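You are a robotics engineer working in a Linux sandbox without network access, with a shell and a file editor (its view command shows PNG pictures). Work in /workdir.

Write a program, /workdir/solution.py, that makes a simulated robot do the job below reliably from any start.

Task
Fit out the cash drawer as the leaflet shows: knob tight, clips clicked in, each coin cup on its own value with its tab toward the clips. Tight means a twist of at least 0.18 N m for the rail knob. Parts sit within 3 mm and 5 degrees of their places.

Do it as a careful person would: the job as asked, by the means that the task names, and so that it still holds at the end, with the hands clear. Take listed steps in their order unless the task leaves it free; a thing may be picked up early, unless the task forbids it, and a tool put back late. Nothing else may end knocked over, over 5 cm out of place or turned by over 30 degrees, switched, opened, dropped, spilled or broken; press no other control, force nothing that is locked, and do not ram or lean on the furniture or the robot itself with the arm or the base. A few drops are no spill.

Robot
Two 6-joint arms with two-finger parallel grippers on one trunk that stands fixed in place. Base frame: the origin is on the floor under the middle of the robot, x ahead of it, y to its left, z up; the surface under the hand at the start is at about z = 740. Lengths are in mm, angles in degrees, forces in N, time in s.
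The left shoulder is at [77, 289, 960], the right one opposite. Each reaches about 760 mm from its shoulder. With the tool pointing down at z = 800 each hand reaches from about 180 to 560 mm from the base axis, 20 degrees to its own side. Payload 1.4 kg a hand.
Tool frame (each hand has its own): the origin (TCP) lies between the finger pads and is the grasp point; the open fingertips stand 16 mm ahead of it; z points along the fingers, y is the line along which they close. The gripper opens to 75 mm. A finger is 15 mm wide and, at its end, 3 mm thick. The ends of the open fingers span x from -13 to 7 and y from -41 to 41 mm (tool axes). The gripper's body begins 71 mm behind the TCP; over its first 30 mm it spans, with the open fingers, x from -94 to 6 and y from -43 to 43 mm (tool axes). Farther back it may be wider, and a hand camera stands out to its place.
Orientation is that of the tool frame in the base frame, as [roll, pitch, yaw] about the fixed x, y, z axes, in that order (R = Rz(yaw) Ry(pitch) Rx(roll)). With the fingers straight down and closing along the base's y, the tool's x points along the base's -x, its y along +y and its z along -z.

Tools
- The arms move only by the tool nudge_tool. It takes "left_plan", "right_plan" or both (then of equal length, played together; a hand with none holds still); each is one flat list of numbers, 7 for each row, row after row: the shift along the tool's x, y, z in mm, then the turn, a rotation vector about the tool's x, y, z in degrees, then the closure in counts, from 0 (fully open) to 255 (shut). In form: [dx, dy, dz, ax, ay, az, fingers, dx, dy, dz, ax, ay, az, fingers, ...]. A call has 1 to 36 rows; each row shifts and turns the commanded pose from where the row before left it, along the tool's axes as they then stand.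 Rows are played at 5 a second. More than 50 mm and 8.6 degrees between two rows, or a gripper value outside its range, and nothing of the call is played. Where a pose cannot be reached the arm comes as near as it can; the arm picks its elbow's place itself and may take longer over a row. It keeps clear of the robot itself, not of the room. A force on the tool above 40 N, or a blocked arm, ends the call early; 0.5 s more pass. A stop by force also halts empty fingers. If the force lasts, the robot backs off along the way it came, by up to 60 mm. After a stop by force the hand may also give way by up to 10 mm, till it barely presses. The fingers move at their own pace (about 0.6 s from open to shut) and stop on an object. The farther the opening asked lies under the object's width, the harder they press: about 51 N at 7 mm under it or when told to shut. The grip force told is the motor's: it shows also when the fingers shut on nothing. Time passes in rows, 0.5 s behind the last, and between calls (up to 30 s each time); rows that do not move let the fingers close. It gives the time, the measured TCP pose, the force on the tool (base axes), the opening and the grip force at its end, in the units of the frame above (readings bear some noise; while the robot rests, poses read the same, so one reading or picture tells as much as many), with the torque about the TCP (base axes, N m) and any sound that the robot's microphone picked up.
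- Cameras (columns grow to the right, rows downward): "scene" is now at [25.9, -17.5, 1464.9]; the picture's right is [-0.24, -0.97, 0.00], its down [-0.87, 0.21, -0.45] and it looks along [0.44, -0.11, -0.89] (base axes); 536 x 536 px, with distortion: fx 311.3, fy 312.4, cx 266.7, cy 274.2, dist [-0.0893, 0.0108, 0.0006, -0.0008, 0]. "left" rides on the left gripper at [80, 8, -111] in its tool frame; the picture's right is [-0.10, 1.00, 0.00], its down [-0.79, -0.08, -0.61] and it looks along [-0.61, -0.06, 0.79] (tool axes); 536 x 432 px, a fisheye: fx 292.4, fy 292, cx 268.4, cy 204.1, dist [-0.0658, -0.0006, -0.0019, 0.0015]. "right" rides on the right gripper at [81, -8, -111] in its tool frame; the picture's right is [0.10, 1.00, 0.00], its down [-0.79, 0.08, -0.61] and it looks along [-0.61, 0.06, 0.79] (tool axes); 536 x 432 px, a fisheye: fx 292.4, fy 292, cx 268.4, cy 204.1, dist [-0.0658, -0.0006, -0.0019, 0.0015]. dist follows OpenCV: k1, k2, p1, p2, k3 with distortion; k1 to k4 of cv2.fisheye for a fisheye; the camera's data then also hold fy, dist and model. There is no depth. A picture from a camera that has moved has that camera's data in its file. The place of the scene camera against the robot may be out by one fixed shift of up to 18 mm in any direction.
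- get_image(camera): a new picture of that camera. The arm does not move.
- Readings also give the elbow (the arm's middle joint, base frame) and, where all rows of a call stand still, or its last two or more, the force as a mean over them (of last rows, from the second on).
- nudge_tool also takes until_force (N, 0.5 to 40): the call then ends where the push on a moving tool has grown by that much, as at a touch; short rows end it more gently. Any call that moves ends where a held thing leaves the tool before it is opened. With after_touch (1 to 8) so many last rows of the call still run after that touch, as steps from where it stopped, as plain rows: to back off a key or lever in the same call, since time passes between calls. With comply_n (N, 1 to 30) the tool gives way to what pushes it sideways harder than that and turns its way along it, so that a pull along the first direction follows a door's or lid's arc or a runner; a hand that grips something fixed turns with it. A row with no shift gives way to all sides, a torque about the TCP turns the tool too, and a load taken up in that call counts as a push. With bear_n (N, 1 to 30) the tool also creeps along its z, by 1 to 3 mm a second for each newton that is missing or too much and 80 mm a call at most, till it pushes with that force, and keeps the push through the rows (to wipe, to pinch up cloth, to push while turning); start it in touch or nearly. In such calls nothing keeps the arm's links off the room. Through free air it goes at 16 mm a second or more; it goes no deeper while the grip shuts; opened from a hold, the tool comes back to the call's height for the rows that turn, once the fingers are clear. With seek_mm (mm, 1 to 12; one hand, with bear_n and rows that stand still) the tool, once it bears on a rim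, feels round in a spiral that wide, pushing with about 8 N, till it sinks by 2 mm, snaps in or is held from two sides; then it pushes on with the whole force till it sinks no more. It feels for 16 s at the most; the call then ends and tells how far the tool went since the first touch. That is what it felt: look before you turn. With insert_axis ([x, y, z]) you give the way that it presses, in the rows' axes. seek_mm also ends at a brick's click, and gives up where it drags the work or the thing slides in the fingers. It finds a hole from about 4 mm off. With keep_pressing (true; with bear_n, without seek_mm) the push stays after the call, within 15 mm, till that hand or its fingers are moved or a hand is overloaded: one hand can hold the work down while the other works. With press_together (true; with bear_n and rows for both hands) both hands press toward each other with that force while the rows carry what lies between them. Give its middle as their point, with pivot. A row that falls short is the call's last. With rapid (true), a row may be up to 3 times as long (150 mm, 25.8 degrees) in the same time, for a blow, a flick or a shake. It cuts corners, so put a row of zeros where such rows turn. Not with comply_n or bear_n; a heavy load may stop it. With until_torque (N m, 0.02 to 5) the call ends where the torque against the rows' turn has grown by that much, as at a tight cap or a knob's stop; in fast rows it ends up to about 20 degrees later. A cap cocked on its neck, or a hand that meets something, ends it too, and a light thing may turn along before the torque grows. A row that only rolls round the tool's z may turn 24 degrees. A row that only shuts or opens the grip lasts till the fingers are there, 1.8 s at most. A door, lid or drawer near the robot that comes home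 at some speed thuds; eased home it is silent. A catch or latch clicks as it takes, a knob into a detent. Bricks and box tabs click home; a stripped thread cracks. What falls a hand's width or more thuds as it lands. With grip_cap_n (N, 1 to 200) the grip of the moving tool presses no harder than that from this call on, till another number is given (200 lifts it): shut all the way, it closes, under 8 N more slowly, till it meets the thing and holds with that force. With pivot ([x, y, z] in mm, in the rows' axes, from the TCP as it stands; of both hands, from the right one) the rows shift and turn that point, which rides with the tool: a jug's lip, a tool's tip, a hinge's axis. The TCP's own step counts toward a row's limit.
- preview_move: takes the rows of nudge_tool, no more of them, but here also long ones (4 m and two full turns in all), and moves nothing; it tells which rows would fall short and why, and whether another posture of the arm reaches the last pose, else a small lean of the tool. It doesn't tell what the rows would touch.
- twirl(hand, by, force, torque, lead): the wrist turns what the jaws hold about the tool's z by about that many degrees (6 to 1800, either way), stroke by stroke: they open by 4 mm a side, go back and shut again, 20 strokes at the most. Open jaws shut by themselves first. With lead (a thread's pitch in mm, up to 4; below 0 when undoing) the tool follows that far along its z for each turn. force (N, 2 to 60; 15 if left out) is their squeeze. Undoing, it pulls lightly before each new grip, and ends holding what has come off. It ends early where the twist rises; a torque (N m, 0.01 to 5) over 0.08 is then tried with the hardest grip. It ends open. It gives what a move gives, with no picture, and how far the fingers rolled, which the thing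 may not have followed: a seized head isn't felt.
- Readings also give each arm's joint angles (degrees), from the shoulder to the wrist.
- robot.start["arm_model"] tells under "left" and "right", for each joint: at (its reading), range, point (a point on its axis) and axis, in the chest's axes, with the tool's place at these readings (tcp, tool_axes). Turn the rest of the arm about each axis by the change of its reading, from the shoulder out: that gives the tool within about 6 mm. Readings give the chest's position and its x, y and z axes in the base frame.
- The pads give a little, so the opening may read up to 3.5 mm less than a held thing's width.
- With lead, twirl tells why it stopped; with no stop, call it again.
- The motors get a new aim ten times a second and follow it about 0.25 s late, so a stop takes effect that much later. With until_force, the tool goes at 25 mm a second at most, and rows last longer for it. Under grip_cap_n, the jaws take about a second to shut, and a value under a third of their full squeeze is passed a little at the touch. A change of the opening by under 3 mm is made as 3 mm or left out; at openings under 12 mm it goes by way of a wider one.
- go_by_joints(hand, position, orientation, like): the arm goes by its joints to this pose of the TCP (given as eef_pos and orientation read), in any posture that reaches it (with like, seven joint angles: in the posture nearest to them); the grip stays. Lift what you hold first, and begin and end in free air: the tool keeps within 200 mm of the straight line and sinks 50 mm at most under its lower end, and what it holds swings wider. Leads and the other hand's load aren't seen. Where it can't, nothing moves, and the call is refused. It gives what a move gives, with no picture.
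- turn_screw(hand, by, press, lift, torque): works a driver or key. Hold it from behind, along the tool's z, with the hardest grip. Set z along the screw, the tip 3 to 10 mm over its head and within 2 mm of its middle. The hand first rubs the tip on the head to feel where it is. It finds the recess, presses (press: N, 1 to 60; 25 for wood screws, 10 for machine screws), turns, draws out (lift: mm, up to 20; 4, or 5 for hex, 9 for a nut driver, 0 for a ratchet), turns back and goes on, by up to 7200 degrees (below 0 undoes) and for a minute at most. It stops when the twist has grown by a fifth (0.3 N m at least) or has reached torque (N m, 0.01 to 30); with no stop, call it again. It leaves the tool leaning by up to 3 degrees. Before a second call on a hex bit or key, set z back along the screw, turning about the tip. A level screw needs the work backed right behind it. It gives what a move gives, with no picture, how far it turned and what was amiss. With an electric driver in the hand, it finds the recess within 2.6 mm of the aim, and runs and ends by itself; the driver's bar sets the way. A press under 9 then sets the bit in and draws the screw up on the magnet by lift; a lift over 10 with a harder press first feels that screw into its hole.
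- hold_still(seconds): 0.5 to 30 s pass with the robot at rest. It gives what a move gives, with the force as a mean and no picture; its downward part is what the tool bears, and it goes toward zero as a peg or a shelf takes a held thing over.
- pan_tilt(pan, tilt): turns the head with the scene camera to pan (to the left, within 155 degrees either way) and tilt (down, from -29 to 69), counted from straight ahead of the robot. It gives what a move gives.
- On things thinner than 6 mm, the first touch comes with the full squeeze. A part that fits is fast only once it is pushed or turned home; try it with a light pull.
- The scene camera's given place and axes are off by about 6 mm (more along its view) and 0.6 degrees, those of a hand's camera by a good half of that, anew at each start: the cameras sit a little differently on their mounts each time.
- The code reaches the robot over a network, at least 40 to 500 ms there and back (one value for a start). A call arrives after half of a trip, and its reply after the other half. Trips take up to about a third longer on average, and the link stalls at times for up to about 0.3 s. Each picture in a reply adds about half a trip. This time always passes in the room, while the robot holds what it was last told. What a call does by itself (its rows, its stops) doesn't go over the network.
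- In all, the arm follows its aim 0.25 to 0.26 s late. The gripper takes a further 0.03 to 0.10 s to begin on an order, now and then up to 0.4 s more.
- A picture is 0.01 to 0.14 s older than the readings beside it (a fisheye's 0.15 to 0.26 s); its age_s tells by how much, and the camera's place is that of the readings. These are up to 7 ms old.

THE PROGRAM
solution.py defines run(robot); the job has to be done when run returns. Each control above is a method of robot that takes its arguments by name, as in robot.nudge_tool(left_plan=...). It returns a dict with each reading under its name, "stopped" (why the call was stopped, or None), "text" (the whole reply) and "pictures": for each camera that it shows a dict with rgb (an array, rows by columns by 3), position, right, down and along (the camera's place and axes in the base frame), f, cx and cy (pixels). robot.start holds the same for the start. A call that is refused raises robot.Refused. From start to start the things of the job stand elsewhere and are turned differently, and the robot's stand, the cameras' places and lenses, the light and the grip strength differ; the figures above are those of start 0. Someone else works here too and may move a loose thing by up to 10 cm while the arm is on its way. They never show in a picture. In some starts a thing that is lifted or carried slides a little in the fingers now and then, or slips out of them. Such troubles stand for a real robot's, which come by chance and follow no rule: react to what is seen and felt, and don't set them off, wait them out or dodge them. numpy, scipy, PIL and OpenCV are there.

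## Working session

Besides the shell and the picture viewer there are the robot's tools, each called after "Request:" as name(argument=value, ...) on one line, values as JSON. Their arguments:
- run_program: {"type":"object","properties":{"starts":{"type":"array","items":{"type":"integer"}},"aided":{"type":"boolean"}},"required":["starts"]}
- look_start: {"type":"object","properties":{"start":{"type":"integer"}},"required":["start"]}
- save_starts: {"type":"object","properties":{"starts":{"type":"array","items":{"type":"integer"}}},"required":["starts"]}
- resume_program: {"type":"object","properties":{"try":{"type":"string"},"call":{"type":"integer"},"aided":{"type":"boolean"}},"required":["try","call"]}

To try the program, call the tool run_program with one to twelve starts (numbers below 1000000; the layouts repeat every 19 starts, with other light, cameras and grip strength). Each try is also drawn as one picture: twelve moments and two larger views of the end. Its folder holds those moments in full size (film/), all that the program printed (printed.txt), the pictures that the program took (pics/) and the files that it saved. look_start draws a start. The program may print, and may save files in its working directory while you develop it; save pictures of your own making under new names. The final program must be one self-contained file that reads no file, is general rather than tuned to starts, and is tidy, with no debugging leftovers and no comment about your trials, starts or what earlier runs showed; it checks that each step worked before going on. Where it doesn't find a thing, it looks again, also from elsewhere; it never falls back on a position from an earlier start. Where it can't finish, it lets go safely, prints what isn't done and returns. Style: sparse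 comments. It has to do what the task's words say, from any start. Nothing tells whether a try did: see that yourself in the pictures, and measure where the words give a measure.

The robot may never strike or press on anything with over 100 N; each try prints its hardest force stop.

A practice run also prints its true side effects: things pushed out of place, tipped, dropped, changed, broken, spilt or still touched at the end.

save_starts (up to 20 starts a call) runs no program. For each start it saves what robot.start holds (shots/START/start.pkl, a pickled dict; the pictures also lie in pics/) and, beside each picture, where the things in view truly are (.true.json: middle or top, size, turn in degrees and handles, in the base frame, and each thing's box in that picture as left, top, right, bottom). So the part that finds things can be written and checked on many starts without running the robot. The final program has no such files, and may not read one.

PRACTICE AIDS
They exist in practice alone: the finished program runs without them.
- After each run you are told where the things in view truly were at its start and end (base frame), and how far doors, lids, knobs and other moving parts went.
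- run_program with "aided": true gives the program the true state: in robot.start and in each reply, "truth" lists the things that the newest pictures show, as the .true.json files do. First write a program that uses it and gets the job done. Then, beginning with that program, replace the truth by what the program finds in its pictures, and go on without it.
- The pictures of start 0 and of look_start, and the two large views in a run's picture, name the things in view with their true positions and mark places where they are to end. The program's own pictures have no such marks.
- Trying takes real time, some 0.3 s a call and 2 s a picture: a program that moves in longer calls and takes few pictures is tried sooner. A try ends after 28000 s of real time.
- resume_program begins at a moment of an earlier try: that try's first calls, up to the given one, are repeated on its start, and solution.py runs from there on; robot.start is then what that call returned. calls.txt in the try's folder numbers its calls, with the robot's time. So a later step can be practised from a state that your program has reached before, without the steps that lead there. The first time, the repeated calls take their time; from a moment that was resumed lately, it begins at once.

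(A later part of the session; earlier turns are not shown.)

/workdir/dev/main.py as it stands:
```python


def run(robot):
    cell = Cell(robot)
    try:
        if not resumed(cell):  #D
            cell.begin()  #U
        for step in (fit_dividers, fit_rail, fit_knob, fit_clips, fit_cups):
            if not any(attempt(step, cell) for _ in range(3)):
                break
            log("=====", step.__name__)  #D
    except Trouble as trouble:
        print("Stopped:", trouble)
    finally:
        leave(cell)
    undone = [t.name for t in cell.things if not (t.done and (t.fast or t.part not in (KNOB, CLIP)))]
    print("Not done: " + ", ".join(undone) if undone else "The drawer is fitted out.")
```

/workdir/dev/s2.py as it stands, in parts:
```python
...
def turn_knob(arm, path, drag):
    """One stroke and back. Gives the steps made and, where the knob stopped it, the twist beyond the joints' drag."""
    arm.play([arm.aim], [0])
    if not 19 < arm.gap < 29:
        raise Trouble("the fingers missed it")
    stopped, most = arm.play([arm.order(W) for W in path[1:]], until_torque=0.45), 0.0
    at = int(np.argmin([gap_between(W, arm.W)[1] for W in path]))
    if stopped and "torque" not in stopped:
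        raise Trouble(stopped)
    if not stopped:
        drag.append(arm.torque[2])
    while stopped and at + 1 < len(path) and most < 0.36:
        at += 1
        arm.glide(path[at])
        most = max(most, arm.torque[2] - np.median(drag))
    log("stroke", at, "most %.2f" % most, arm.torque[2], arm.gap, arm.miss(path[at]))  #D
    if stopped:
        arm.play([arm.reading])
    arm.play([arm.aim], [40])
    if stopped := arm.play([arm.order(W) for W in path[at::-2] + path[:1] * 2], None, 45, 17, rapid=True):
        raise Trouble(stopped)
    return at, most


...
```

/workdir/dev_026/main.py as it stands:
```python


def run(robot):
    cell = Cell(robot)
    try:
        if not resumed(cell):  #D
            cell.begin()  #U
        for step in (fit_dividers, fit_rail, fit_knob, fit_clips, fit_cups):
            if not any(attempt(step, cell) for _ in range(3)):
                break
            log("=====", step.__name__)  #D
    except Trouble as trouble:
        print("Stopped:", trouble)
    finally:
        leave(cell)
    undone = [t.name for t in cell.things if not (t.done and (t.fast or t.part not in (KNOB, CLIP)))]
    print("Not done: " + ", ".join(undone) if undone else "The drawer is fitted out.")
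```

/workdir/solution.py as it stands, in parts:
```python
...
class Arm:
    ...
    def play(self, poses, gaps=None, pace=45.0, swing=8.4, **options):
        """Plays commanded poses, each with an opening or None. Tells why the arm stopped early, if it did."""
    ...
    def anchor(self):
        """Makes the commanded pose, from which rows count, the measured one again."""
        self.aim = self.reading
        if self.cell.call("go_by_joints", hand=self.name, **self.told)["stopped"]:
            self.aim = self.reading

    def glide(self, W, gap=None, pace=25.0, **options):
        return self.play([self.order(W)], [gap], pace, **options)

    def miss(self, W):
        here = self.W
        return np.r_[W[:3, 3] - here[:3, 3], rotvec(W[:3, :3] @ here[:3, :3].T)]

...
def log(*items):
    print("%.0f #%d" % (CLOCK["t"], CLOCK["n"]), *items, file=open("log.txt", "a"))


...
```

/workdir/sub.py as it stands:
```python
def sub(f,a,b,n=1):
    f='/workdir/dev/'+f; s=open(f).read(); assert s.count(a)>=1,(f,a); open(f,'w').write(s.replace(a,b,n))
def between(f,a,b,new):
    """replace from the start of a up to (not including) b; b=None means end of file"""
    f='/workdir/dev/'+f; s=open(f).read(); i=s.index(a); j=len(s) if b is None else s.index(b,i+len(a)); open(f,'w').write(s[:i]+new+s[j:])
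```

```bash
cd /workdir && cat dev/c1.py dev/dbg.py; cat tr.sh lg.sh
```

```text
SURE = 0.55
USUAL = {"divider": (-85, 255, 0), "rail": (0, 400, 0), "knob": (-60, 345, 0), "clip": (180, 200, 0), "cup": (0, -330, 0)}
SWEEP = np.array([(x, y, 0) for x in (-110, 175) for y in (-470, -280, -90, 90, 280, 470)], float)


class Cell:
    """The robot and what it knows of the station."""

    def __init__(self, robot):
        self.robot, self.arms, self.clicks = robot, [], 0
        self.arms = [Arm(self, "left"), Arm(self, "right")]
        self.fixed, self.trunk, self.scene, self.scene_gain = [(BOARD, HERE), (DRAWER, HERE)], None, None, np.ones(3)
        self.dividers = [Thing(DIVIDER, "divider") for _ in range(3)]
        self.rail, self.knob = Thing(RAIL, "rail"), Thing(KNOB, "knob")
        self.clips = [Thing(CLIP, "clip") for _ in range(4)]
        self.cups = {paint: Thing(part, paint + " cup") for paint, part in CUPS.items()}
        self.things = self.dividers + [self.rail, self.knob] + self.clips + list(self.cups.values())

    def call(self, name, **arguments):
        try:
            reply = getattr(self.robot, name)(**arguments)
        except self.robot.Refused as refusal:
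            raise Trouble(refusal) from None
        self.clicks += any("heard" in line and ("snap" in line or "click" in line) for line in reply["text"].splitlines())
        for arm in self.arms if "left_eef_pos" in reply else ():
            arm.read(reply)
        return reply

    def other(self, arm):
        return self.arms[arm is self.arms[0]]

    def holder(self, thing):
        return next((arm for arm in self.arms if arm.held is thing), None)

    def lying(self, but=None):
        return [t for t in self.things if t is not but and t.T is not None and not self.holder(t)]

    def standing(self, but=None):
        """All but the hands and what they hold."""
        return self.fixed + [self.trunk] + [t.body for t in self.lying(but)]

    def obstacles(self, arm):
        other = self.other(arm)
        return self.standing() + other.bodies(other.W)

    def seen(self, but, arm=None):
        """What a camera can expect to see."""
        bodies = self.fixed + [(DECK, self.trunk[1])] + [t.body for t in self.lying(but) if t.sure]
        for each in self.arms if arm else ():
            if each is arm or not each.parked:
                bodies.append((make_hand(round(each.gap)), each.W))
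            if each.held not in (None, but):
                bodies.append((each.held.part.model, each.W @ each.grip))
        return bodies

    def free_sockets(self, but=None):
        return [T for T in SOCKETS if all(gap_between(T, t.T)[0] > 15 for t in self.lying(but) if t.part is CLIP)]

    def relief(self, but=None):
        return Relief([(BOARD, HERE), (DRAWER, HERE)] + [t.body for t in self.lying(but) if t.done])

    def begin(self):
        for arm in self.arms:
            count = math.ceil(np.abs(arm.rest - arm.q).max() / 5) + 1
            arm.play([forward(arm.side, arm.q + (arm.rest - arm.q) * (i + 1) / count) for i in range(count)])
        for pan, tilt in ((0, 60), (-12, 54), (12, 66)):
            self.call("pan_tilt", pan=pan, tilt=tilt)
            view = View(self.call("get_image", camera="scene")["pictures"]["scene"])
            fit = find_station(view, 754)
            log("station", fit.T[:3, 3], fit.support)  #D
            if fit.support > 0.3:
                break
        else:
            raise Trouble("the drawer is not in sight")
        station = pose((*fit.T[:2, 3], 754), rz(heading(fit.T[:3, 0])))
        self.trunk, self.scene_pose = (TRUNK, inv(station)), inv(fit.T)
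        for arm in self.arms:
            arm.posture = Posture(arm.side, station)
        self.overview(view)
        leaflet = find_leaflet(self.scene, self.fixed)
        self.fixed.append((LEAFLET, pose((210, 0, TABLE)) if leaflet is None else leaflet))
        for arm in self.arms:
            self.warm_up(arm)
            if arm.side > 0:
                self.check_stock(arm)
        for cup in self.cups.values():
            self.glimpse(cup)
        for thing in self.things[::-1]:
            self.find(thing, True)

    def overview(self, view=None):
        if view is None:
            for arm in self.arms:
                arm.park()
            view = View(self.call("get_image", camera="scene")["pictures"]["scene"])
        view.T = self.scene_pose @ view.T
        fit = Fit([(view, [t.body for t in self.lying() if t.sure])], self.fixed[:2], np.zeros(3), spread((4, 4, 1), (0.2, 0.2, 1)))
        view.T = inv(fit.move) @ view.T
        self.scene, self.scene_gain = view, balance(view, self.seen(None), self.scene_gain)

    def viewpoint(self, target, arms, past, side, ranges, thing):
        """An arm and a pose from which its camera has a near and open view of the target, unlike the past ones."""
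        found = []
        for arm in arms or self.arms:
            other = self.other(arm)
            ahead, busy = heading(target - apply(arm.posture.base, arm.posture.foot)), other.held is not None
            poses = [pose(target - R @ (28, 0, far), R) for far in ((130, 170, 220) if busy else ranges)
                     for yaw in range(-120, 121, 30) for pitch in (-15, 0, 12, 25, 38) for roll in (0, 20, -20, 35, -35)
                     for R in [hand_down(ahead + yaw, pitch, roll)]]
            poses = np.array([shifted(W, Z * max(0, 100 - W[2, 3])) for W in poses])
            eyes = (poses @ arm.mount)[:, :3, 3]
            far = np.linalg.norm(eyes - target, axis=1)
            costs = strain(arm, poses) + far / 70 + (5 if busy else 3) * (1 - (eyes - target) @ side / far)
            costs += sum(2 * np.exp(-np.linalg.norm(eyes - eye, axis=1) / 70) for eye in past) + 1.0 * (not other.parked)
            around = target + np.array([(0, 0, 0), (14, 0, 0), (-14, 0, 0), (0, 14, 0), (0, -14, 0)])
            if thing:
                around = np.vstack([around] + [apply(thing.T, hull.mean(0)) for hull in thing.part.hulls[:2]] * 2)
            for k in np.argsort(costs)[:120 if busy else 70]:
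                hand = arm.bodies(poses[k], 75)
                if np.isfinite(costs[k]) and clearance(hand, self.standing(), 20) >= 20 and (
                        not busy or clearance(hand, other.bodies(other.W), 50) >= 50):
                    depths = np.linalg.norm(around - eyes[k], axis=1)
                    bodies = self.seen(thing, arm if busy else None) + [(make_hand(75), poses[k])]
                    hidden = cast(bodies, eyes[k], (around - eyes[k]) / depths[:, None])[0] < depths - (20 if thing else 45)
                    found.append((costs[k] + 3 * hidden.mean(), arm, poses[k]))
        if not found:
            raise Trouble("no place to look from")
        return min(found, key=lambda f: f[0])[1:]

    def look_at(self, target, arms=None, past=(), marks=None, side=Z, ranges=(85, 115, 160), thing=None):
        arm, W = self.viewpoint(np.array(target, float), arms, past, side, ranges, thing)
        if not self.other(arm).held:
            self.other(arm).park()
        arm.travel(W, 75)
        return arm, arm.look(marks)

    def warm_up(self, arm):
        """Learns where the camera sits on the hand and where the hand truly is."""
        self.other(arm).park()
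        arm.travel(pose((-95, 330 * arm.side, 135), hand_down(35 * arm.side, -8)), 75)
        good = 0
        for gap in (75, 30, 55, 15):
            if good < 2:
                arm.play([arm.aim], [gap])
                good += arm.calibrate()
        past = []
        for target in ((-60, 150, 20), (40, 230, 20), (0, 100, 20), (-60, 260, 0)):
            if len(past) < 1 or np.linalg.norm(arm.posture.root[:3]) > 6 and not view.placed:
                view = self.look_at(np.multiply(target, (1, arm.side, 1)), [arm], past)[1]
                past.append(view.T[:3, 3])
        if not view.placed:
            raise Trouble("the %s hand's camera can't make out the drawer" % arm.name)

    def check_stock(self, arm):
        """Looks for the parts that come in holders."""
        stock = [(part.model, T) for part, homes in HOMES.items() for T in homes]
        for target in ((-70, 290, 15), (90, 290, 25)):
            view = self.look_at(target, [arm], (), self.fixed[:2] + stock)[1]
            for part, homes in HOMES.items():
                for home in homes:
                    self.check_home(view, arm, part, home)
        for thing in [self.knob] + self.clips:
            if not thing.sure and not self.spot(view, arm, thing) and thing.part is CLIP:
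                break

    def check_home(self, view, arm, part, home):
        alike = [t for t in self.things if t.part is part]
        if all(t.sure for t in alike) or any(t.sure and difference(part, t.T, home)[0] < 10 for t in alike):
            return
        others = self.seen(None, arm) + [(p.model, T) for p, homes in HOMES.items() for T in homes if T is not home]
        sighting = Sighting(view, part, home, others, spread((1.5, 1, 0.5), (0.7, 0.7, 1)))
        log("home", part.kind, home[:3, 3], sighting)  #D
        if sighting.score > SURE:
            thing = next(t for t in alike if not t.sure)
            thing.T, thing.sure = sighting.T, True

    def spot(self, view, arm, thing, doubt=0):
        """Updates a thing from a hand's picture and tells whether it was seen. The more doubt, the more poses are tried."""
        def stayed(sighting):
            return thing.sure and max(difference(part, sighting.T, thing.T)) < 6

        part, others, relief = thing.part, self.seen(thing, arm), self.relief(thing)
        found = []
        if thing.T is not None:
            found = [grounded(view, track(view, part, thing.T, others), others, relief)]
            log("track", thing.name, found[0])  #D
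            if found[0].share < 0.6 and not doubt:
                return False
            if stayed(found[0]) and found[0].fit.seen > 150:
                found[0].score = max(found[0].score, found[0].fit.support + 0.08)
        if not (found and thing.sure) or found[0].score < (0.8 if doubt else 0.65):
            twins = [t.T for t in self.lying(thing) if t.part is part]
            new = detect(view, part, others, relief, None if thing.T is None else thing.centre, 160, doubt > 1)
            found += [s for s in new if all(difference(part, s.T, T)[0] > 12 for T in twins)][:1]
            log("detect", thing.name, *found)  #D
        best = max(found, key=lambda s: s.rank + 0.07 * stayed(s) - 0.3 * max(0, 0.6 - s.share), default=None)
        if best and best.score > SURE - 0.12 * stayed(best):
            thing.sure = best.fit.seen > 35 or stayed(best)
            thing.note(best.T)
            return thing.sure
        if not best or best.score < 0.35:
            thing.sure = False
        return False

    def review(self, view, arm, thing, doubt=1):
        """Updates the thing and the loose things around it. Tells whether the thing was seen."""
        seen = self.spot(view, arm, thing, doubt)
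        for other in self.lying(thing):
            if not other.done and view.inside(view.project(other.centre), 30):
                if np.linalg.norm(other.centre - thing.centre) < (115 if other.sure else 170):
                    self.spot(view, arm, other)
        return seen

    def glimpse(self, thing):
        """Takes the rough place of a thing from the scene camera's last picture."""
        others = self.fixed + [(DECK, self.trunk[1])] + [t.body for t in self.lying(thing)]
        found = detect(self.scene, thing.part, others, self.relief(thing))[:1]
        log("glimpse", thing.name, *found)  #D
        thing.note(found[0].T if found and found[0].score > 0.3 else None)

    def approach(self, thing):
        """Looks at where the thing is believed to be, from a second side if need be."""
        past = []
        while thing.T is not None and len(past) < 2:
            try:
                arm, view = self.look_at(thing.centre, None, past, thing=thing)
            except Trouble:
                break
            past.append(view.T[:3, 3])
            if self.review(view, arm, thing, len(past)):
                return True
        return False

    def find(self, thing, fresh=False):
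        """Tells whether the thing's pose is known, after a search with all cameras if need be."""
        last = np.array(USUAL[thing.part.kind]) if thing.T is None else thing.centre
        if thing.sure or self.approach(thing):
            return True
        if not fresh:
            self.overview()
        self.glimpse(thing)
        if self.approach(thing):
            return True
        for target in sorted(SWEEP, key=lambda p: np.linalg.norm(p - last)):
            try:
                arm, view = self.look_at(target, ranges=(150, 190))
            except Trouble:
                continue
            for found in detect(view, thing.part, self.seen(thing, arm), self.relief(thing))[:2]:
                log("sweep", thing.name, found)  #D
                thing.note(found.T)
                thing.sure = found.score > 0.7 and found.fit.seen > 100
                if thing.sure or found.score > 0.4 and self.approach(thing):
                    return True
        thing.note(None)
        return False


import os, pickle, traceback
np.set_printoptions(precision=1, suppress=True, linewidth=200)
CLOCK = {"t": 0.0, "n": 0}


def log(*items):
    print("%.0f #%d" % (CLOCK["t"], CLOCK["n"]), *items, file=open("log.txt", "a"))


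def brief(T):
    return "%s r%s" % (T[:3, 3], rotvec(T[:3, :3]))


Sighting.__str__ = lambda s: "<%.2f sup%.2f n%d col%.2f bl%.2f sh%.2f %s>" % (s.score, s.fit.support, s.fit.seen, s.colour, s.blotchy, s.share, brief(s.T))
Hold.__str__ = lambda h: "<%s c%.2f tilt%.0f tip%s y%s gap%.0f>" % (h.arm.name, h.cost, np.degrees(np.arccos(-h.W[2, 2])), apply(inv(h.T) @ h.W, (0, 0, 16)), (inv(h.T) @ h.W)[:3, 1], h.gap)
Leg.__str__ = lambda l: "%s -> %s %s%s%s" % (l.take, l.put, "ROUGH " * bool(l.take.rough), "PASS " * (l.meeting is not None), "goal" if l.final else "STOP") + brief(l.put.T)
_call, _look = Cell.call, Arm.look


def state_of(cell):
    return dict(things=[(t.T, t.sure, t.done, t.fast) for t in cell.things], leaflet=[T for _, T in cell.fixed[2:]], trunk=cell.trunk and cell.trunk[1],
                scene_pose=getattr(cell, "scene_pose", None), scene_gain=cell.scene_gain,
                arms=[({k: v for k, v in vars(a).items() if k not in ("cell", "posture", "held")}, a.posture and dict(vars(a.posture)),
                       a.held and cell.things.index(a.held)) for a in cell.arms])


def restore(cell, s):
    for t, v in zip(cell.things, s["things"]):
        t.T, t.sure, t.done, t.fast = (*v, False)[:4]
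    cell.fixed += [(LEAFLET, T) for T in s["leaflet"]]
    cell.trunk, cell.scene_pose, cell.scene_gain = (TRUNK, s["trunk"]), s["scene_pose"], s["scene_gain"]
    for a, (v, p, h) in zip(cell.arms, s["arms"]):
        vars(a).update(v)
        a.posture = Posture(a.side, HERE)
        vars(a.posture).update(p)
        a.held = None if h is None else cell.things[h]


def call(cell, name, **arguments):
    os.makedirs("state", exist_ok=True)
    pickle.dump(state_of(cell), open("state/%d.pkl" % CLOCK["n"], "wb"))
    reply = _call(cell, name, **arguments)
    CLOCK["t"], CLOCK["n"] = reply.get("time_s", CLOCK["t"]), CLOCK["n"] + 1
    cell.reply = reply
    for line in reply["text"].split("\n"):
        if "sound" in line or "heard" in line:
            log("SOUND", line)
    return reply


Cell.call = call


def resumed(cell):
    if cell.robot.start["time_s"] == 0:
        return False
    folder, n = open("/workdir/resume.txt").read().split()
    restore(cell, pickle.load(open("/workdir/runs/%s/state/%s.pkl" % (folder, n), "rb")))
    CLOCK["n"] = int(n)
    for a in cell.arms:
        a.read(cell.robot.start)
    return True


_init = Cell.__init__


def init(cell, robot):
    if robot.start["time_s"] > 0:
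        robot.start["pictures"] = pickle.load(open("/workdir/shots/0/start.pkl", "rb"))["pictures"]
    _init(cell, robot)


Cell.__init__ = init


def truth(cell, word):
    o = inv(cell.trunk[1])[:3, 3]
    o = np.array([round((o[0] - 25 + 4) / 50) * 50 + 25, round((o[1] - 10) / 50) * 50 + 10, 754])
    return [(np.array(t["centre"]) - o, {k: v for k, v in t.items() if k not in ("centre", "name", "box", "size")}) for t in cell.reply.get("truth", []) if word in t["name"]]
#!/bin/bash
# tr.sh <run number>: troubles of each start
for d in $(ls -d runs/$1_start* | sort -t t -k3 -n); do echo "== $d $(tail -1 $d/log.txt | cut -d' ' -f1,2) plans $(grep -c PLAN $d/log.txt) none $(grep -c 'PLAN.*None' $d/log.txt) slid $(grep -c SLID $d/log.txt)"; grep -E "TROUBLE|STOP (left|right)|PLAN.*None|SOUND" $d/log.txt | grep -v -E "torque grew|heard: snap$" | sed -E 's/\(the readings.*//' | awk '{k=$0; sub(/^[0-9]+ #[0-9]+ /,"",k); if(!(k in c)){o[++n]=k}; c[k]++; if(c[k]<=4) at[k]=at[k] " " $2} END{for(i=1;i<=n;i++) print "   ", c[o[i]] "x", substr(o[i],1,110), at[o[i]]}'; done
#!/bin/bash
# lg.sh <run_start> from to [pattern] [width]
awk -v a=$2 -v b=$3 '{n=substr($2,2)+0} n>=a && n<=b' runs/$1/log.txt | grep -E "${4:-.}" | cut -c1-${5:-190}
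```

```bash
cd /workdir && grep -E "stroke|STROKE|knob <" runs/029_start36/log.txt | cut -c1-170 | head -40; for s in 20 27 30; do echo; grep -E " stroke|STROKE" runs/029_start$s/log.txt | cut -c1-150 | head -12; done
```

```text
71 #31 glimpse knob <0.90 sup0.90 n21 col0.99 bl0.10 sh1.00 [-30.4 348.4   0. ] r[0. 0. 0.]>
82 #34 track knob <1.09 sup0.96 n62 col1.00 bl0.13 sh1.00 [-30.6 348.7   0. ] r[-0.1 -0.1 -0.1]>
82 #34 detect knob <1.09 sup0.96 n62 col1.00 bl0.13 sh1.00 [-30.6 348.7   0. ] r[-0.1 -0.1 -0.1]> <1.09 sup0.95 n62 col1.00 bl0.13 sh1.00 [-30.7 348.7   0. ] r[-0.1 -0.1 
124 #61 track knob <1.02 sup0.88 n66 col0.98 bl0.14 sh1.00 [-31.4 348.9   0. ] r[-0.1  0.1  0.3]>
158 #85 track knob <1.10 sup0.94 n63 col1.00 bl0.10 sh1.00 [-30.9 349.2   0. ] r[-0.1  0.1  0.1]>
193 #110 track knob <1.09 sup0.92 n78 col1.00 bl0.10 sh1.00 [-31.  349.1   0.1] r[-0.   0.1 -0.3]>
209 #124 PLAN knob <left c0.01 tilt0 tip[-0.   0.  13.5] y[ 0.  1. -0.] gap42> -> <left c0.35 tilt0 tip[ 0.   0.  13.5] y[-0.  1.  0.] gap42> goal[114.5   0.   53.3] r[  
214 #126 track knob <1.09 sup0.93 n69 col1.00 bl0.11 sh1.00 [-31.1 349.3   0. ] r[-0.   0.  -0.2]>
235 #141 sits knob <1.00 sup0.84 n69 col0.99 bl0.13 sh1.00 [115.5   0.5  59.8] r[  -0.2    0.  -150. ]> <1.00 sup0.84 n69 col0.99 bl0.13 sh1.00 [115.4   0.5  59.9] r[  -0
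246 #144 knob <1.03 sup0.88 n79 col0.97 bl0.12 sh1.00 [114.9  -0.3  59.9] r[0. 0. 0.]>
253 #147 stroke 1 19 h 6.2 most 0.00 0.06 24.8
262 #150 stroke 2 19 h 5.7 most 0.00 0.06 23.4
271 #153 stroke 3 19 h 5.3 most 0.00 0.02 24.5
280 #156 stroke 4 19 h 4.9 most 0.00 0.08 24.5
283 #158 knob <0.93 sup0.77 n96 col0.96 bl0.14 sh1.00 [114.4   0.1  59.6] r[-0.1 -0.1  0. ]>
289 #160 stroke 5 19 h 5.9 most 0.00 0.06 23.0
298 #163 stroke 6 19 h 5.5 most 0.00 0.03 24.5
307 #166 stroke 7 19 h 5.0 most 0.00 0.05 24.5
316 #169 stroke 8 19 h 4.6 most 0.00 0.05 23.0
319 #171 knob <0.98 sup0.82 n96 col0.98 bl0.14 sh1.00 [114.6   0.1  58.1] r[-0.  -0.1  0. ]>
325 #173 stroke 9 19 h 4.4 most 0.00 0.08 24.5
334 #176 stroke 10 19 h 4.0 most 0.00 0.07 24.5
343 #179 stroke 11 19 h 3.6 most 0.00 0.01 23.0
352 #182 stroke 12 19 h 3.1 most 0.00 0.05 24.5
355 #184 knob <1.02 sup0.87 n96 col0.99 bl0.14 sh1.00 [114.7   0.3  56.4] r[-0.1 -0.1  0. ]>
362 #186 stroke 13 19 h 2.7 most 0.00 0.06 23.4
370 #189 stroke 14 19 h 2.3 most 0.00 0.05 23.0
379 #192 stroke 15 19 h 1.9 most 0.00 0.02 0.0
388 #195 stroke 16 19 h 1.4 most 0.00 0.05 0.0
392 #197 knob <1.00 sup0.82 n96 col0.98 bl0.12 sh1.00 [115.2  -0.8  53.8] r[0.1 0.  0. ]>
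396 #201 knob <1.02 sup0.88 n77 col0.97 bl0.12 sh1.00 [114.8  -0.5  53.6] r[ 0.1 -0.   0. ]>
404 #205 stroke 1 13 h 0.3 most 0.57 0.65 23.0
407 #207 knob <0.90 sup0.77 n90 col0.95 bl0.17 sh1.00 [114.5   0.1  54.9] r[-0.  -0.1 -0. ]>
725 #454 sits knob <1.04 sup0.88 n60 col1.00 bl0.12 sh1.00 [114.3  -0.1  54.8] r[-0.   0.1  0. ]> <1.04 sup0.88 n60 col1.00 bl0.12 sh1.00 [114.2  -0.   54.6] r[-0.   0.4 

263 #135 stroke 1 19 h 6.8 most 0.00 0.06 23.2
273 #138 stroke 2 19 h 6.4 most 0.00 0.07 24.4
283 #141 stroke 3 19 h 6.0 most 0.00 0.07 24.6
292 #144 stroke 4 19 h 5.6 most 0.00 0.04 23.2
303 #148 stroke 5 19 h 4.7 most 0.00 0.03 24.6
313 #151 stroke 6 19 h 4.3 most 0.00 0.06 24.4
323 #154 stroke 7 19 h 3.9 most 0.00 0.05 23.2
332 #157 stroke 8 19 h 3.5 most 0.00 0.09 24.6
342 #161 stroke 9 19 h 3.1 most 0.00 0.08 24.4
352 #164 stroke 10 19 h 2.7 most 0.00 0.08 23.2
361 #167 stroke 11 19 h 2.3 most 0.00 0.05 24.6
371 #170 stroke 12 19 h 1.8 most 0.00 0.08 24.4

466 #287 stroke 1 19 h 6.4 most 0.00 0.12 24.6
476 #290 stroke 2 19 h 6.0 most 0.00 0.04 23.0
486 #293 stroke 3 19 h 5.6 most 0.00 0.08 24.6
495 #296 stroke 4 19 h 5.2 most 0.00 0.07 24.4
505 #300 stroke 5 19 h 4.2 most 0.00 0.11 23.0
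515 #303 stroke 6 19 h 3.8 most 0.00 0.05 24.6
524 #306 stroke 7 19 h 3.4 most 0.00 0.11 23.9
534 #309 stroke 8 19 h 2.9 most 0.00 0.02 23.5
544 #313 stroke 9 19 h 2.5 most 0.00 0.12 24.8
553 #316 stroke 10 19 h 2.1 most 0.00 0.06 23.9
562 #319 stroke 11 19 h 1.7 most 0.00 0.09 23.5
572 #322 stroke 12 19 h 1.2 most 0.00 0.07 24.6

248 #142 stroke 1 16 h 6.4 most 0.00 0.12 23.1
256 #145 stroke 2 16 h 6.0 most 0.00 0.13 23.3
266 #148 stroke 3 16 h 5.7 most 0.00 0.08 24.0
275 #151 stroke 4 16 h 5.3 most 0.00 0.12 24.6
285 #155 stroke 5 16 h 5.2 most 0.00 0.05 24.9
295 #158 stroke 6 16 h 4.9 most 0.00 0.12 24.6
304 #161 stroke 7 16 h 4.5 most 0.00 0.11 23.3
313 #164 stroke 8 16 h 4.2 most 0.00 0.1 23.3
323 #168 stroke 9 16 h 3.9 most 0.00 0.11 23.3
331 #171 stroke 10 16 h 3.5 most 0.00 0.12 24.0
340 #174 stroke 11 16 h 3.1 most 0.00 0.11 24.6
349 #177 stroke 12 16 h 2.8 most 0.00 0.07 24.9
```

```bash
cd /workdir && python - <<'E'
from sub import *
sub("s2.py", '''the twist beyond the joints' drag."""
    arm.play([arm.aim], [0])
''', '''the twist beyond the joints' drag."""
    if np.linalg.norm(arm.miss(path[0])[:3]) > 4.5:
        log("anchor", arm.miss(path[0]))  #D
        arm.anchor()
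        arm.glide(path[0])
    arm.play([arm.aim], [0])
''')
E
./mk.sh main.py && wc -l solution.py && cat tp3.py && (time python tp3.py 0 1 2 3 4 5 6 7 8 9 10 11 12 13 14 15 16 17 18 2>&1 | cut -c1-200 | tail -70)
```

```text
2690 solution.py
__name__='x'
exec(open('tp2.py').read())
def show(leg):
    if not leg: return 'NONE !!!!!!'
    s=desc(leg.take)+(' ROUGH' if leg.take.rough else '')+' -> '+desc(leg.put)
    return s+(' PASS' if leg.meeting is not None else '')+(' y%.0f'%leg.put.T[1,3] if leg.final else ' STOP %s up%s'%(leg.put.T[:3,3].round(0),leg.put.T[2,:3].round(1)))
def order(clip): return (1 if clip.at_home else 0 if clip.centre[0] > 150 else 2, clip.centre[1])
for k in map(int,sys.argv[1:]):
    c=survey(k); print('== layout',k,inv(c.trunk[1])[:2,3].round(0)); jobs=goals_of(c)
    jobs[5:9]=sorted(jobs[5:9],key=lambda j:order(j[0]))
    if k==4: c.cups['red'].T=c.cups['red'].T@pose((0,0,30),rx(180)); c.cups['red'].T[2,3]=0
    if k==12: c.knob.T=pose((218,145.5,11.8),rx(180))
    for t,goals,press in jobs:
        fees=0
        if t.part is CLIP:
            s=[T[1,3] for T in c.free_sockets(t)]
            if t.at_home: s=[s[max(0,len(s)-1-sum(not u.done and order(u)[0]>1 for u in c.clips))]]
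            goals=[pose((RAIL_X,y,RAIL_TOP)) for y in s]; fees=np.subtract(s,s[-1])/50
        for n in range(4):
            t0=time.time(); P=Planner(c,t,goals,fees); leg=P.plan()
            if n or not leg or not leg.final or leg.meeting is not None: print('  ',t.name,t.centre.round(0),'%.1fs'%(time.time()-t0),show(leg))
            if not leg: t.T=goals[-1]; break
            t.T=leg.put.T
            if leg.final: break
        t.done=True
   grey cup [ -41. -482.    9.] 3.5s r c1.1 t1 at[-14.  -0.  15.] snan g46 e81/78 -> l c0.4 t8 at[21. -1. 39.] s0 g20 e52/48 PASS y38
== layout 1 [ 319. -131.]
== layout 2 [471.   4.]
   clip [158. 176.   5.] 4.3s l c4.0 t34 at[ 0. -1.  5.] s78 g45 e41/38 ROUGH -> l c1.3 t49 at[ 0. -1.  5.] s78 g45 e121/121 STOP [ 45. 402.  10.] up[ 0. -1. -0.]
   clip [  9. 388.  10.] 1.8s l c1.4 t15 at[-77.   6. -39.] s45 g26 e106/104 -> r c1.5 t30 at[1. 0. 8.] s0 g33 e64/60 PASS y-112
   clip [100. 256.  33.] 1.4s l c1.5 t47 at[ 1. -0.  8.] s-0 g33 e98/96 -> l c1.5 t45 at[1. 0. 8.] s0 g26 e52/48 STOP [114. -38.  55.] up[0. 0. 1.]
   clip [ 78. -38.  41.] 0.1s r c1.8 t38 at[1. 0. 8.] s0 g26 e61/57 -> r c1.4 t38 at[1. 0. 8.] s0 g26 e61/57 y-38
   purple cup [ 147. -228.   26.] 1.4s r c1.0 t22 at[20. -0. 39.] s0 g48 e61/57 -> r c0.2 t23 at[20. -0. 39.] s0 g48 e142/139 STOP [-117. -226.    0.] up[0. 0. 1.]
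   purple cup [-117. -226.   26.] 0.1s r c0.3 t0 at[21. -0. 35.] s0 g20 e127/124 -> r c0.2 t0 at[21. -0. 35.] s0 g20 e93/90 y-112
== layout 3 [419. -43.]
   clip [174. 184.   4.] 1.9s l c1.8 t30 at[-79.   2. -41.] s-60 g26 e47/45 -> r c1.2 t22 at[0. 0. 8.] s0 g33 e82/79 PASS y-112
== layout 4 [413. -29.]
   clip [182.  41.   1.] 2.4s l c6.8 t46 at[-57.   0. -20.] s31 g25 e43/42 ROUGH -> l c1.1 t39 at[-57.   0. -20.] s31 g25 e138/137 STOP [ 21. 291.  10.] up[ 0. -1. -0.]
   clip [ -9. 316.  10.] 1.9s l c1.1 t1 at[-78.   6. -40.] s30 g26 e108/106 -> r c1.1 t15 at[0. 0. 8.] s0 g33 e57/52 PASS y-112
   clip [125. 198.   9.] 3.2s l c2.8 t24 at[-78.  -1. -40.] s-60 g19 e50/47 -> r c1.6 t22 at[0. 0. 8.] s0 g26 e60/55 PASS y-38
== layout 5 [463.  14.]
   clip [182.  99.  -0.] 2.6s l c6.4 t34 at[ 2. -2.  7.] s34 g40 e53/51 ROUGH -> l c1.8 t57 at[ 2. -2.  7.] s34 g47 e148/148 STOP [-16. 408.  10.] up[ 0. -1. -0.]
   clip [ -9. 370.  10.] 1.8s l c1.2 t1 at[-78.   6. -40.] s-15 g26 e75/73 -> r c1.5 t30 at[1. 0. 8.] s0 g33 e58/53 PASS y-112
   red cup [ 183. -378.   21.] 1.3s r c0.5 t36 at[21. -6. 38.] s-0 g20 e55/52 -> r c1.3 t52 at[21. -6. 38.] s0 g20 e73/72 STOP [-81. 208.   0.] up[0. 0. 1.]
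   red cup [-81. 208.  26.] 0.1s l c0.8 t0 at[-22.  -0.  16.] s0 g18 e110/108 -> l c0.1 t0 at[-22.  -0.  16.] s0 g18 e53/49 y-38
== layout 6 [320. -25.]
   clip [136. 192.   8.] 2.1s l c1.1 t7 at[-79.   6. -41.] s-30 g26 e61/59 -> r c0.8 t0 at[0. 0. 8.] s0 g33 e74/70 PASS y-112
   orange cup [ -25. -483.    9.] 2.3s r c2.4 t44 at[ 11. -34.  18.] s0 g18 e75/76 -> r c1.0 t45 at[ 11. -34.  18.] s0 g18 e160/158 STOP [  45. -280.    0.] up[0. 0. 1.]
   orange cup [  45. -280.   26.] 0.1s r c0.2 t0 at[21. -0. 35.] s0 g20 e111/108 -> r c0.1 t0 at[21. -0. 35.] s0 g20 e74/70 y112
== layout 7 [475. -34.]
   clip [100. 212.  33.] 1.4s l c1.9 t55 at[1. 0. 8.] s-0 g33 e101/100 -> l c1.9 t53 at[1. 0. 8.] s0 g26 e48/45 STOP [114. -38.  55.] up[0. 0. 1.]
   clip [ 78. -38.  41.] 0.2s r c1.7 t30 at[1. 0. 8.] s0 g26 e46/40 -> r c0.8 t30 at[1. 0. 8.] s0 g33 e63/59 y-112
   clip [100. 256.  33.] 1.3s l c1.8 t55 at[1. 0. 8.] s0 g33 e105/103 -> l c1.9 t53 at[1. 0. 8.] s0 g26 e48/45 STOP [114. -38.  55.] up[0. 0. 1.]
   clip [ 78. -38.  41.] 0.2s r c1.7 t30 at[1. 0. 8.] s0 g26 e46/40 -> r c1.4 t30 at[1. 0. 8.] s0 g26 e46/40 y-38
   yellow cup [ 138. -364.   25.] 1.2s r c0.4 t30 at[21. -4. 36.] s0 g20 e59/56 -> r c0.6 t30 at[21. -4. 36.] s0 g20 e90/87 STOP [  -9. -262.    0.] up[0. 0. 1.]
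   yellow cup [  -9. -262.   26.] 0.1s r c0.3 t0 at[21. -0. 35.] s0 g20 e85/83 -> r c0.2 t0 at[21. -0. 35.] s0 g20 e81/78 y-38
== layout 8 [414. -97.]
   clip [177.  -5.   3.] 3.9s r c3.7 t16 at[-1. -0.  8.] s-52 g47 e47/43 ROUGH -> r c0.4 t23 at[-1. -0.  8.] s-52 g47 e61/58 STOP [-92. 260.  10.] up[ 0. -1. -0.]
   clip [-99. 298.  10.] 1.8s l c1.2 t1 at[-78.   6. -40.] s30 g26 e131/129 -> r c0.9 t8 at[0. 0. 8.] s0 g33 e54/48 PASS y-112
   clip [ 33. 205.   9.] 1.9s l c1.3 t14 at[-77.   6. -39.] s45 g26 e108/106 -> r c1.3 t15 at[0. 0. 8.] s0 g26 e60/55 PASS y-38
   purple cup [ 180. -414.   18.] 1.3s r c0.3 t27 at[21. -6. 37.] s-0 g20 e55/52 -> r c0.8 t45 at[21. -6. 37.] s0 g20 e158/155 STOP [ -45. -244.    0.] up[0. 0. 1.]
   purple cup [ -45. -244.   26.] 0.1s r c0.0 t0 at[21. -0. 35.] s0 g20 e109/106 -> r c0.3 t0 at[21. -0. 35.] s0 g20 e129/126 y-112
== layout 9 [ 417. -149.]
   clip [170.  31.   3.] 4.6s r c4.6 t28 at[1. 1. 7.] s-17 g43 e49/47 ROUGH -> r c1.3 t27 at[1. 1. 7.] s-17 g43 e59/57 STOP [ 57. 201.  10.] up[ 0. -1. -0.]
   clip [ 27. 226.  10.] 1.7s l c1.2 t1 at[-78.   6. -40.] s30 g26 e90/88 -> r c1.2 t8 at[0. 0. 8.] s0 g33 e47/40 PASS y-112
   clip [100. 256.  33.] 1.2s l c0.9 t32 at[ 2. -0.  6.] s0 g33 e86/83 -> l c1.0 t30 at[2. 0. 6.] s0 g33 e53/48 STOP [114. 112.  55.] up[0. 0. 1.]
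   clip [ 78. 112.  41.] 0.1s r c1.3 t30 at[1. 0. 8.] s0 g33 e61/57 -> r c1.1 t30 at[1. 0. 8.] s0 g26 e89/86 y-38
   clip [ 99. 300.  33.] 1.3s l c0.9 t32 at[ 2. -0.  6.] s-0 g33 e92/89 -> l c1.0 t30 at[2. 0. 6.] s0 g33 e53/48 STOP [114. 112.  55.] up[0. 0. 1.]
   clip [ 78. 112.  41.] 0.1s r c1.3 t30 at[1. 0. 8.] s0 g33 e61/57 -> r c1.2 t30 at[1. 0. 8.] s0 g26 e79/75 y38
== layout 10 [428.  72.]
   clip [139. 179.   5.] 2.5s l c4.0 t44 at[-79.  -0. -40.] s75 g19 e128/126 -> r c1.3 t22 at[0. 0. 8.] s0 g33 e50/44 PASS y-112
   clip [-60. 186.  10.] 2.4s l c1.0 t1 at[-78.   6. -40.] s-60 g26 e106/104 -> r c2.0 t38 at[1. 0. 8.] s0 g26 e59/55 PASS y-38
   clip [ 54. 235.  10.] 5.3s NONE !!!!!!
   orange cup [ 133. -384.   25.] 1.7s r c0.1 t14 at[21. -2. 35.] s-0 g20 e58/54 -> r c0.2 t15 at[21. -2. 35.] s0 g20 e124/121 STOP [ -99. -208.    0.] up[0. 0. 1.]
   orange cup [ -99. -208.   26.] 0.1s l c0.2 t0 at[21. -0. 35.] s0 g20 e48/43 -> l c0.2 t0 at[21. -0. 35.] s0 g20 e121/118 y112
== layout 11 [429.  10.]
   clip [-24. 191.  10.] 2.2s l c1.1 t1 at[-78.   6. -40.] s-75 g26 e87/85 -> r c1.2 t15 at[0. 0. 8.] s0 g33 e49/43 PASS y-112
== layout 12 [379.  47.]
   knob [218. 146.  -1.] 2.7s l c1.7 t30 at[ 2. -0.  8.] s0 g32 e79/77 -> r c0.2 t23 at[ 1.  2. 14.] s0 g42 e54/49 PASS y0
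== layout 13 [363. -89.]
   clip [100. 212.  33.] 1.5s l c0.6 t17 at[1. 0. 6.] s-0 g33 e74/71 -> l c0.6 t15 at[1. 0. 6.] s0 g33 e54/49 STOP [114. 112.  55.] up[0. 0. 1.]
   clip [ 78. 112.  41.] 0.1s r c1.1 t22 at[0. 0. 8.] s0 g33 e54/48 -> r c0.6 t22 at[0. 0. 8.] s0 g33 e98/95 y-112
   clip [ 99. 256.  33.] 1.5s l c0.5 t17 at[ 1. -0.  6.] s0 g33 e81/77 -> l c0.6 t15 at[1. 0. 6.] s0 g33 e54/49 STOP [114. 112.  55.] up[0. 0. 1.]
   clip [ 78. 112.  41.] 0.2s r c1.1 t22 at[0. 0. 8.] s0 g33 e54/48 -> r c0.9 t22 at[0. 0. 8.] s0 g26 e90/86 y-38
== layout 14 [427.  20.]
   clip [176. 211.   4.] 2.7s l c3.3 t22 at[3. 0. 5.] s51 g46 e45/42 ROUGH -> l c1.1 t49 at[3. 0. 5.] s51 g46 e144/143 STOP [ 15. 282.  10.] up[ 0. -1. -0.]
   clip [  9. 244.  10.] 2.3s l c1.3 t8 at[-79.   6. -41.] s-15 g26 e96/94 -> r c1.1 t15 at[0. 0. 8.] s0 g33 e53/47 PASS y-112
== layout 15 [433.   6.]
   clip [ 97. 305.  10.] 2.9s l c2.2 t15 at[-78.   2. -40.] s-75 g19 e77/75 -> r c1.3 t22 at[0. 0. 8.] s0 g33 e66/61 PASS y-112
== layout 16 [335. -49.]
== layout 17 [317. -40.]
   clip [ 17. 244.   9.] 2.3s l c1.1 t1 at[-78.   6. -40.] s-30 g26 e107/105 -> r c0.8 t0 at[0. 0. 8.] s0 g33 e69/65 PASS y-112
== layout 18 [372. -46.]
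   clip [ 99. 212.  33.] 1.5s l c0.5 t17 at[ 1. -0.  6.] s0 g33 e77/74 -> l c0.6 t15 at[1. 0. 6.] s0 g33 e63/58 STOP [114. 112.  55.] up[0. 0. 1.]
   clip [ 78. 112.  41.] 0.1s r c1.3 t30 at[1. 0. 8.] s0 g33 e51/45 -> r c0.9 t30 at[1. 0. 8.] s0 g33 e105/102 y-112
real	2m16.325s
user	2m15.339s
sys	0m0.823s
```

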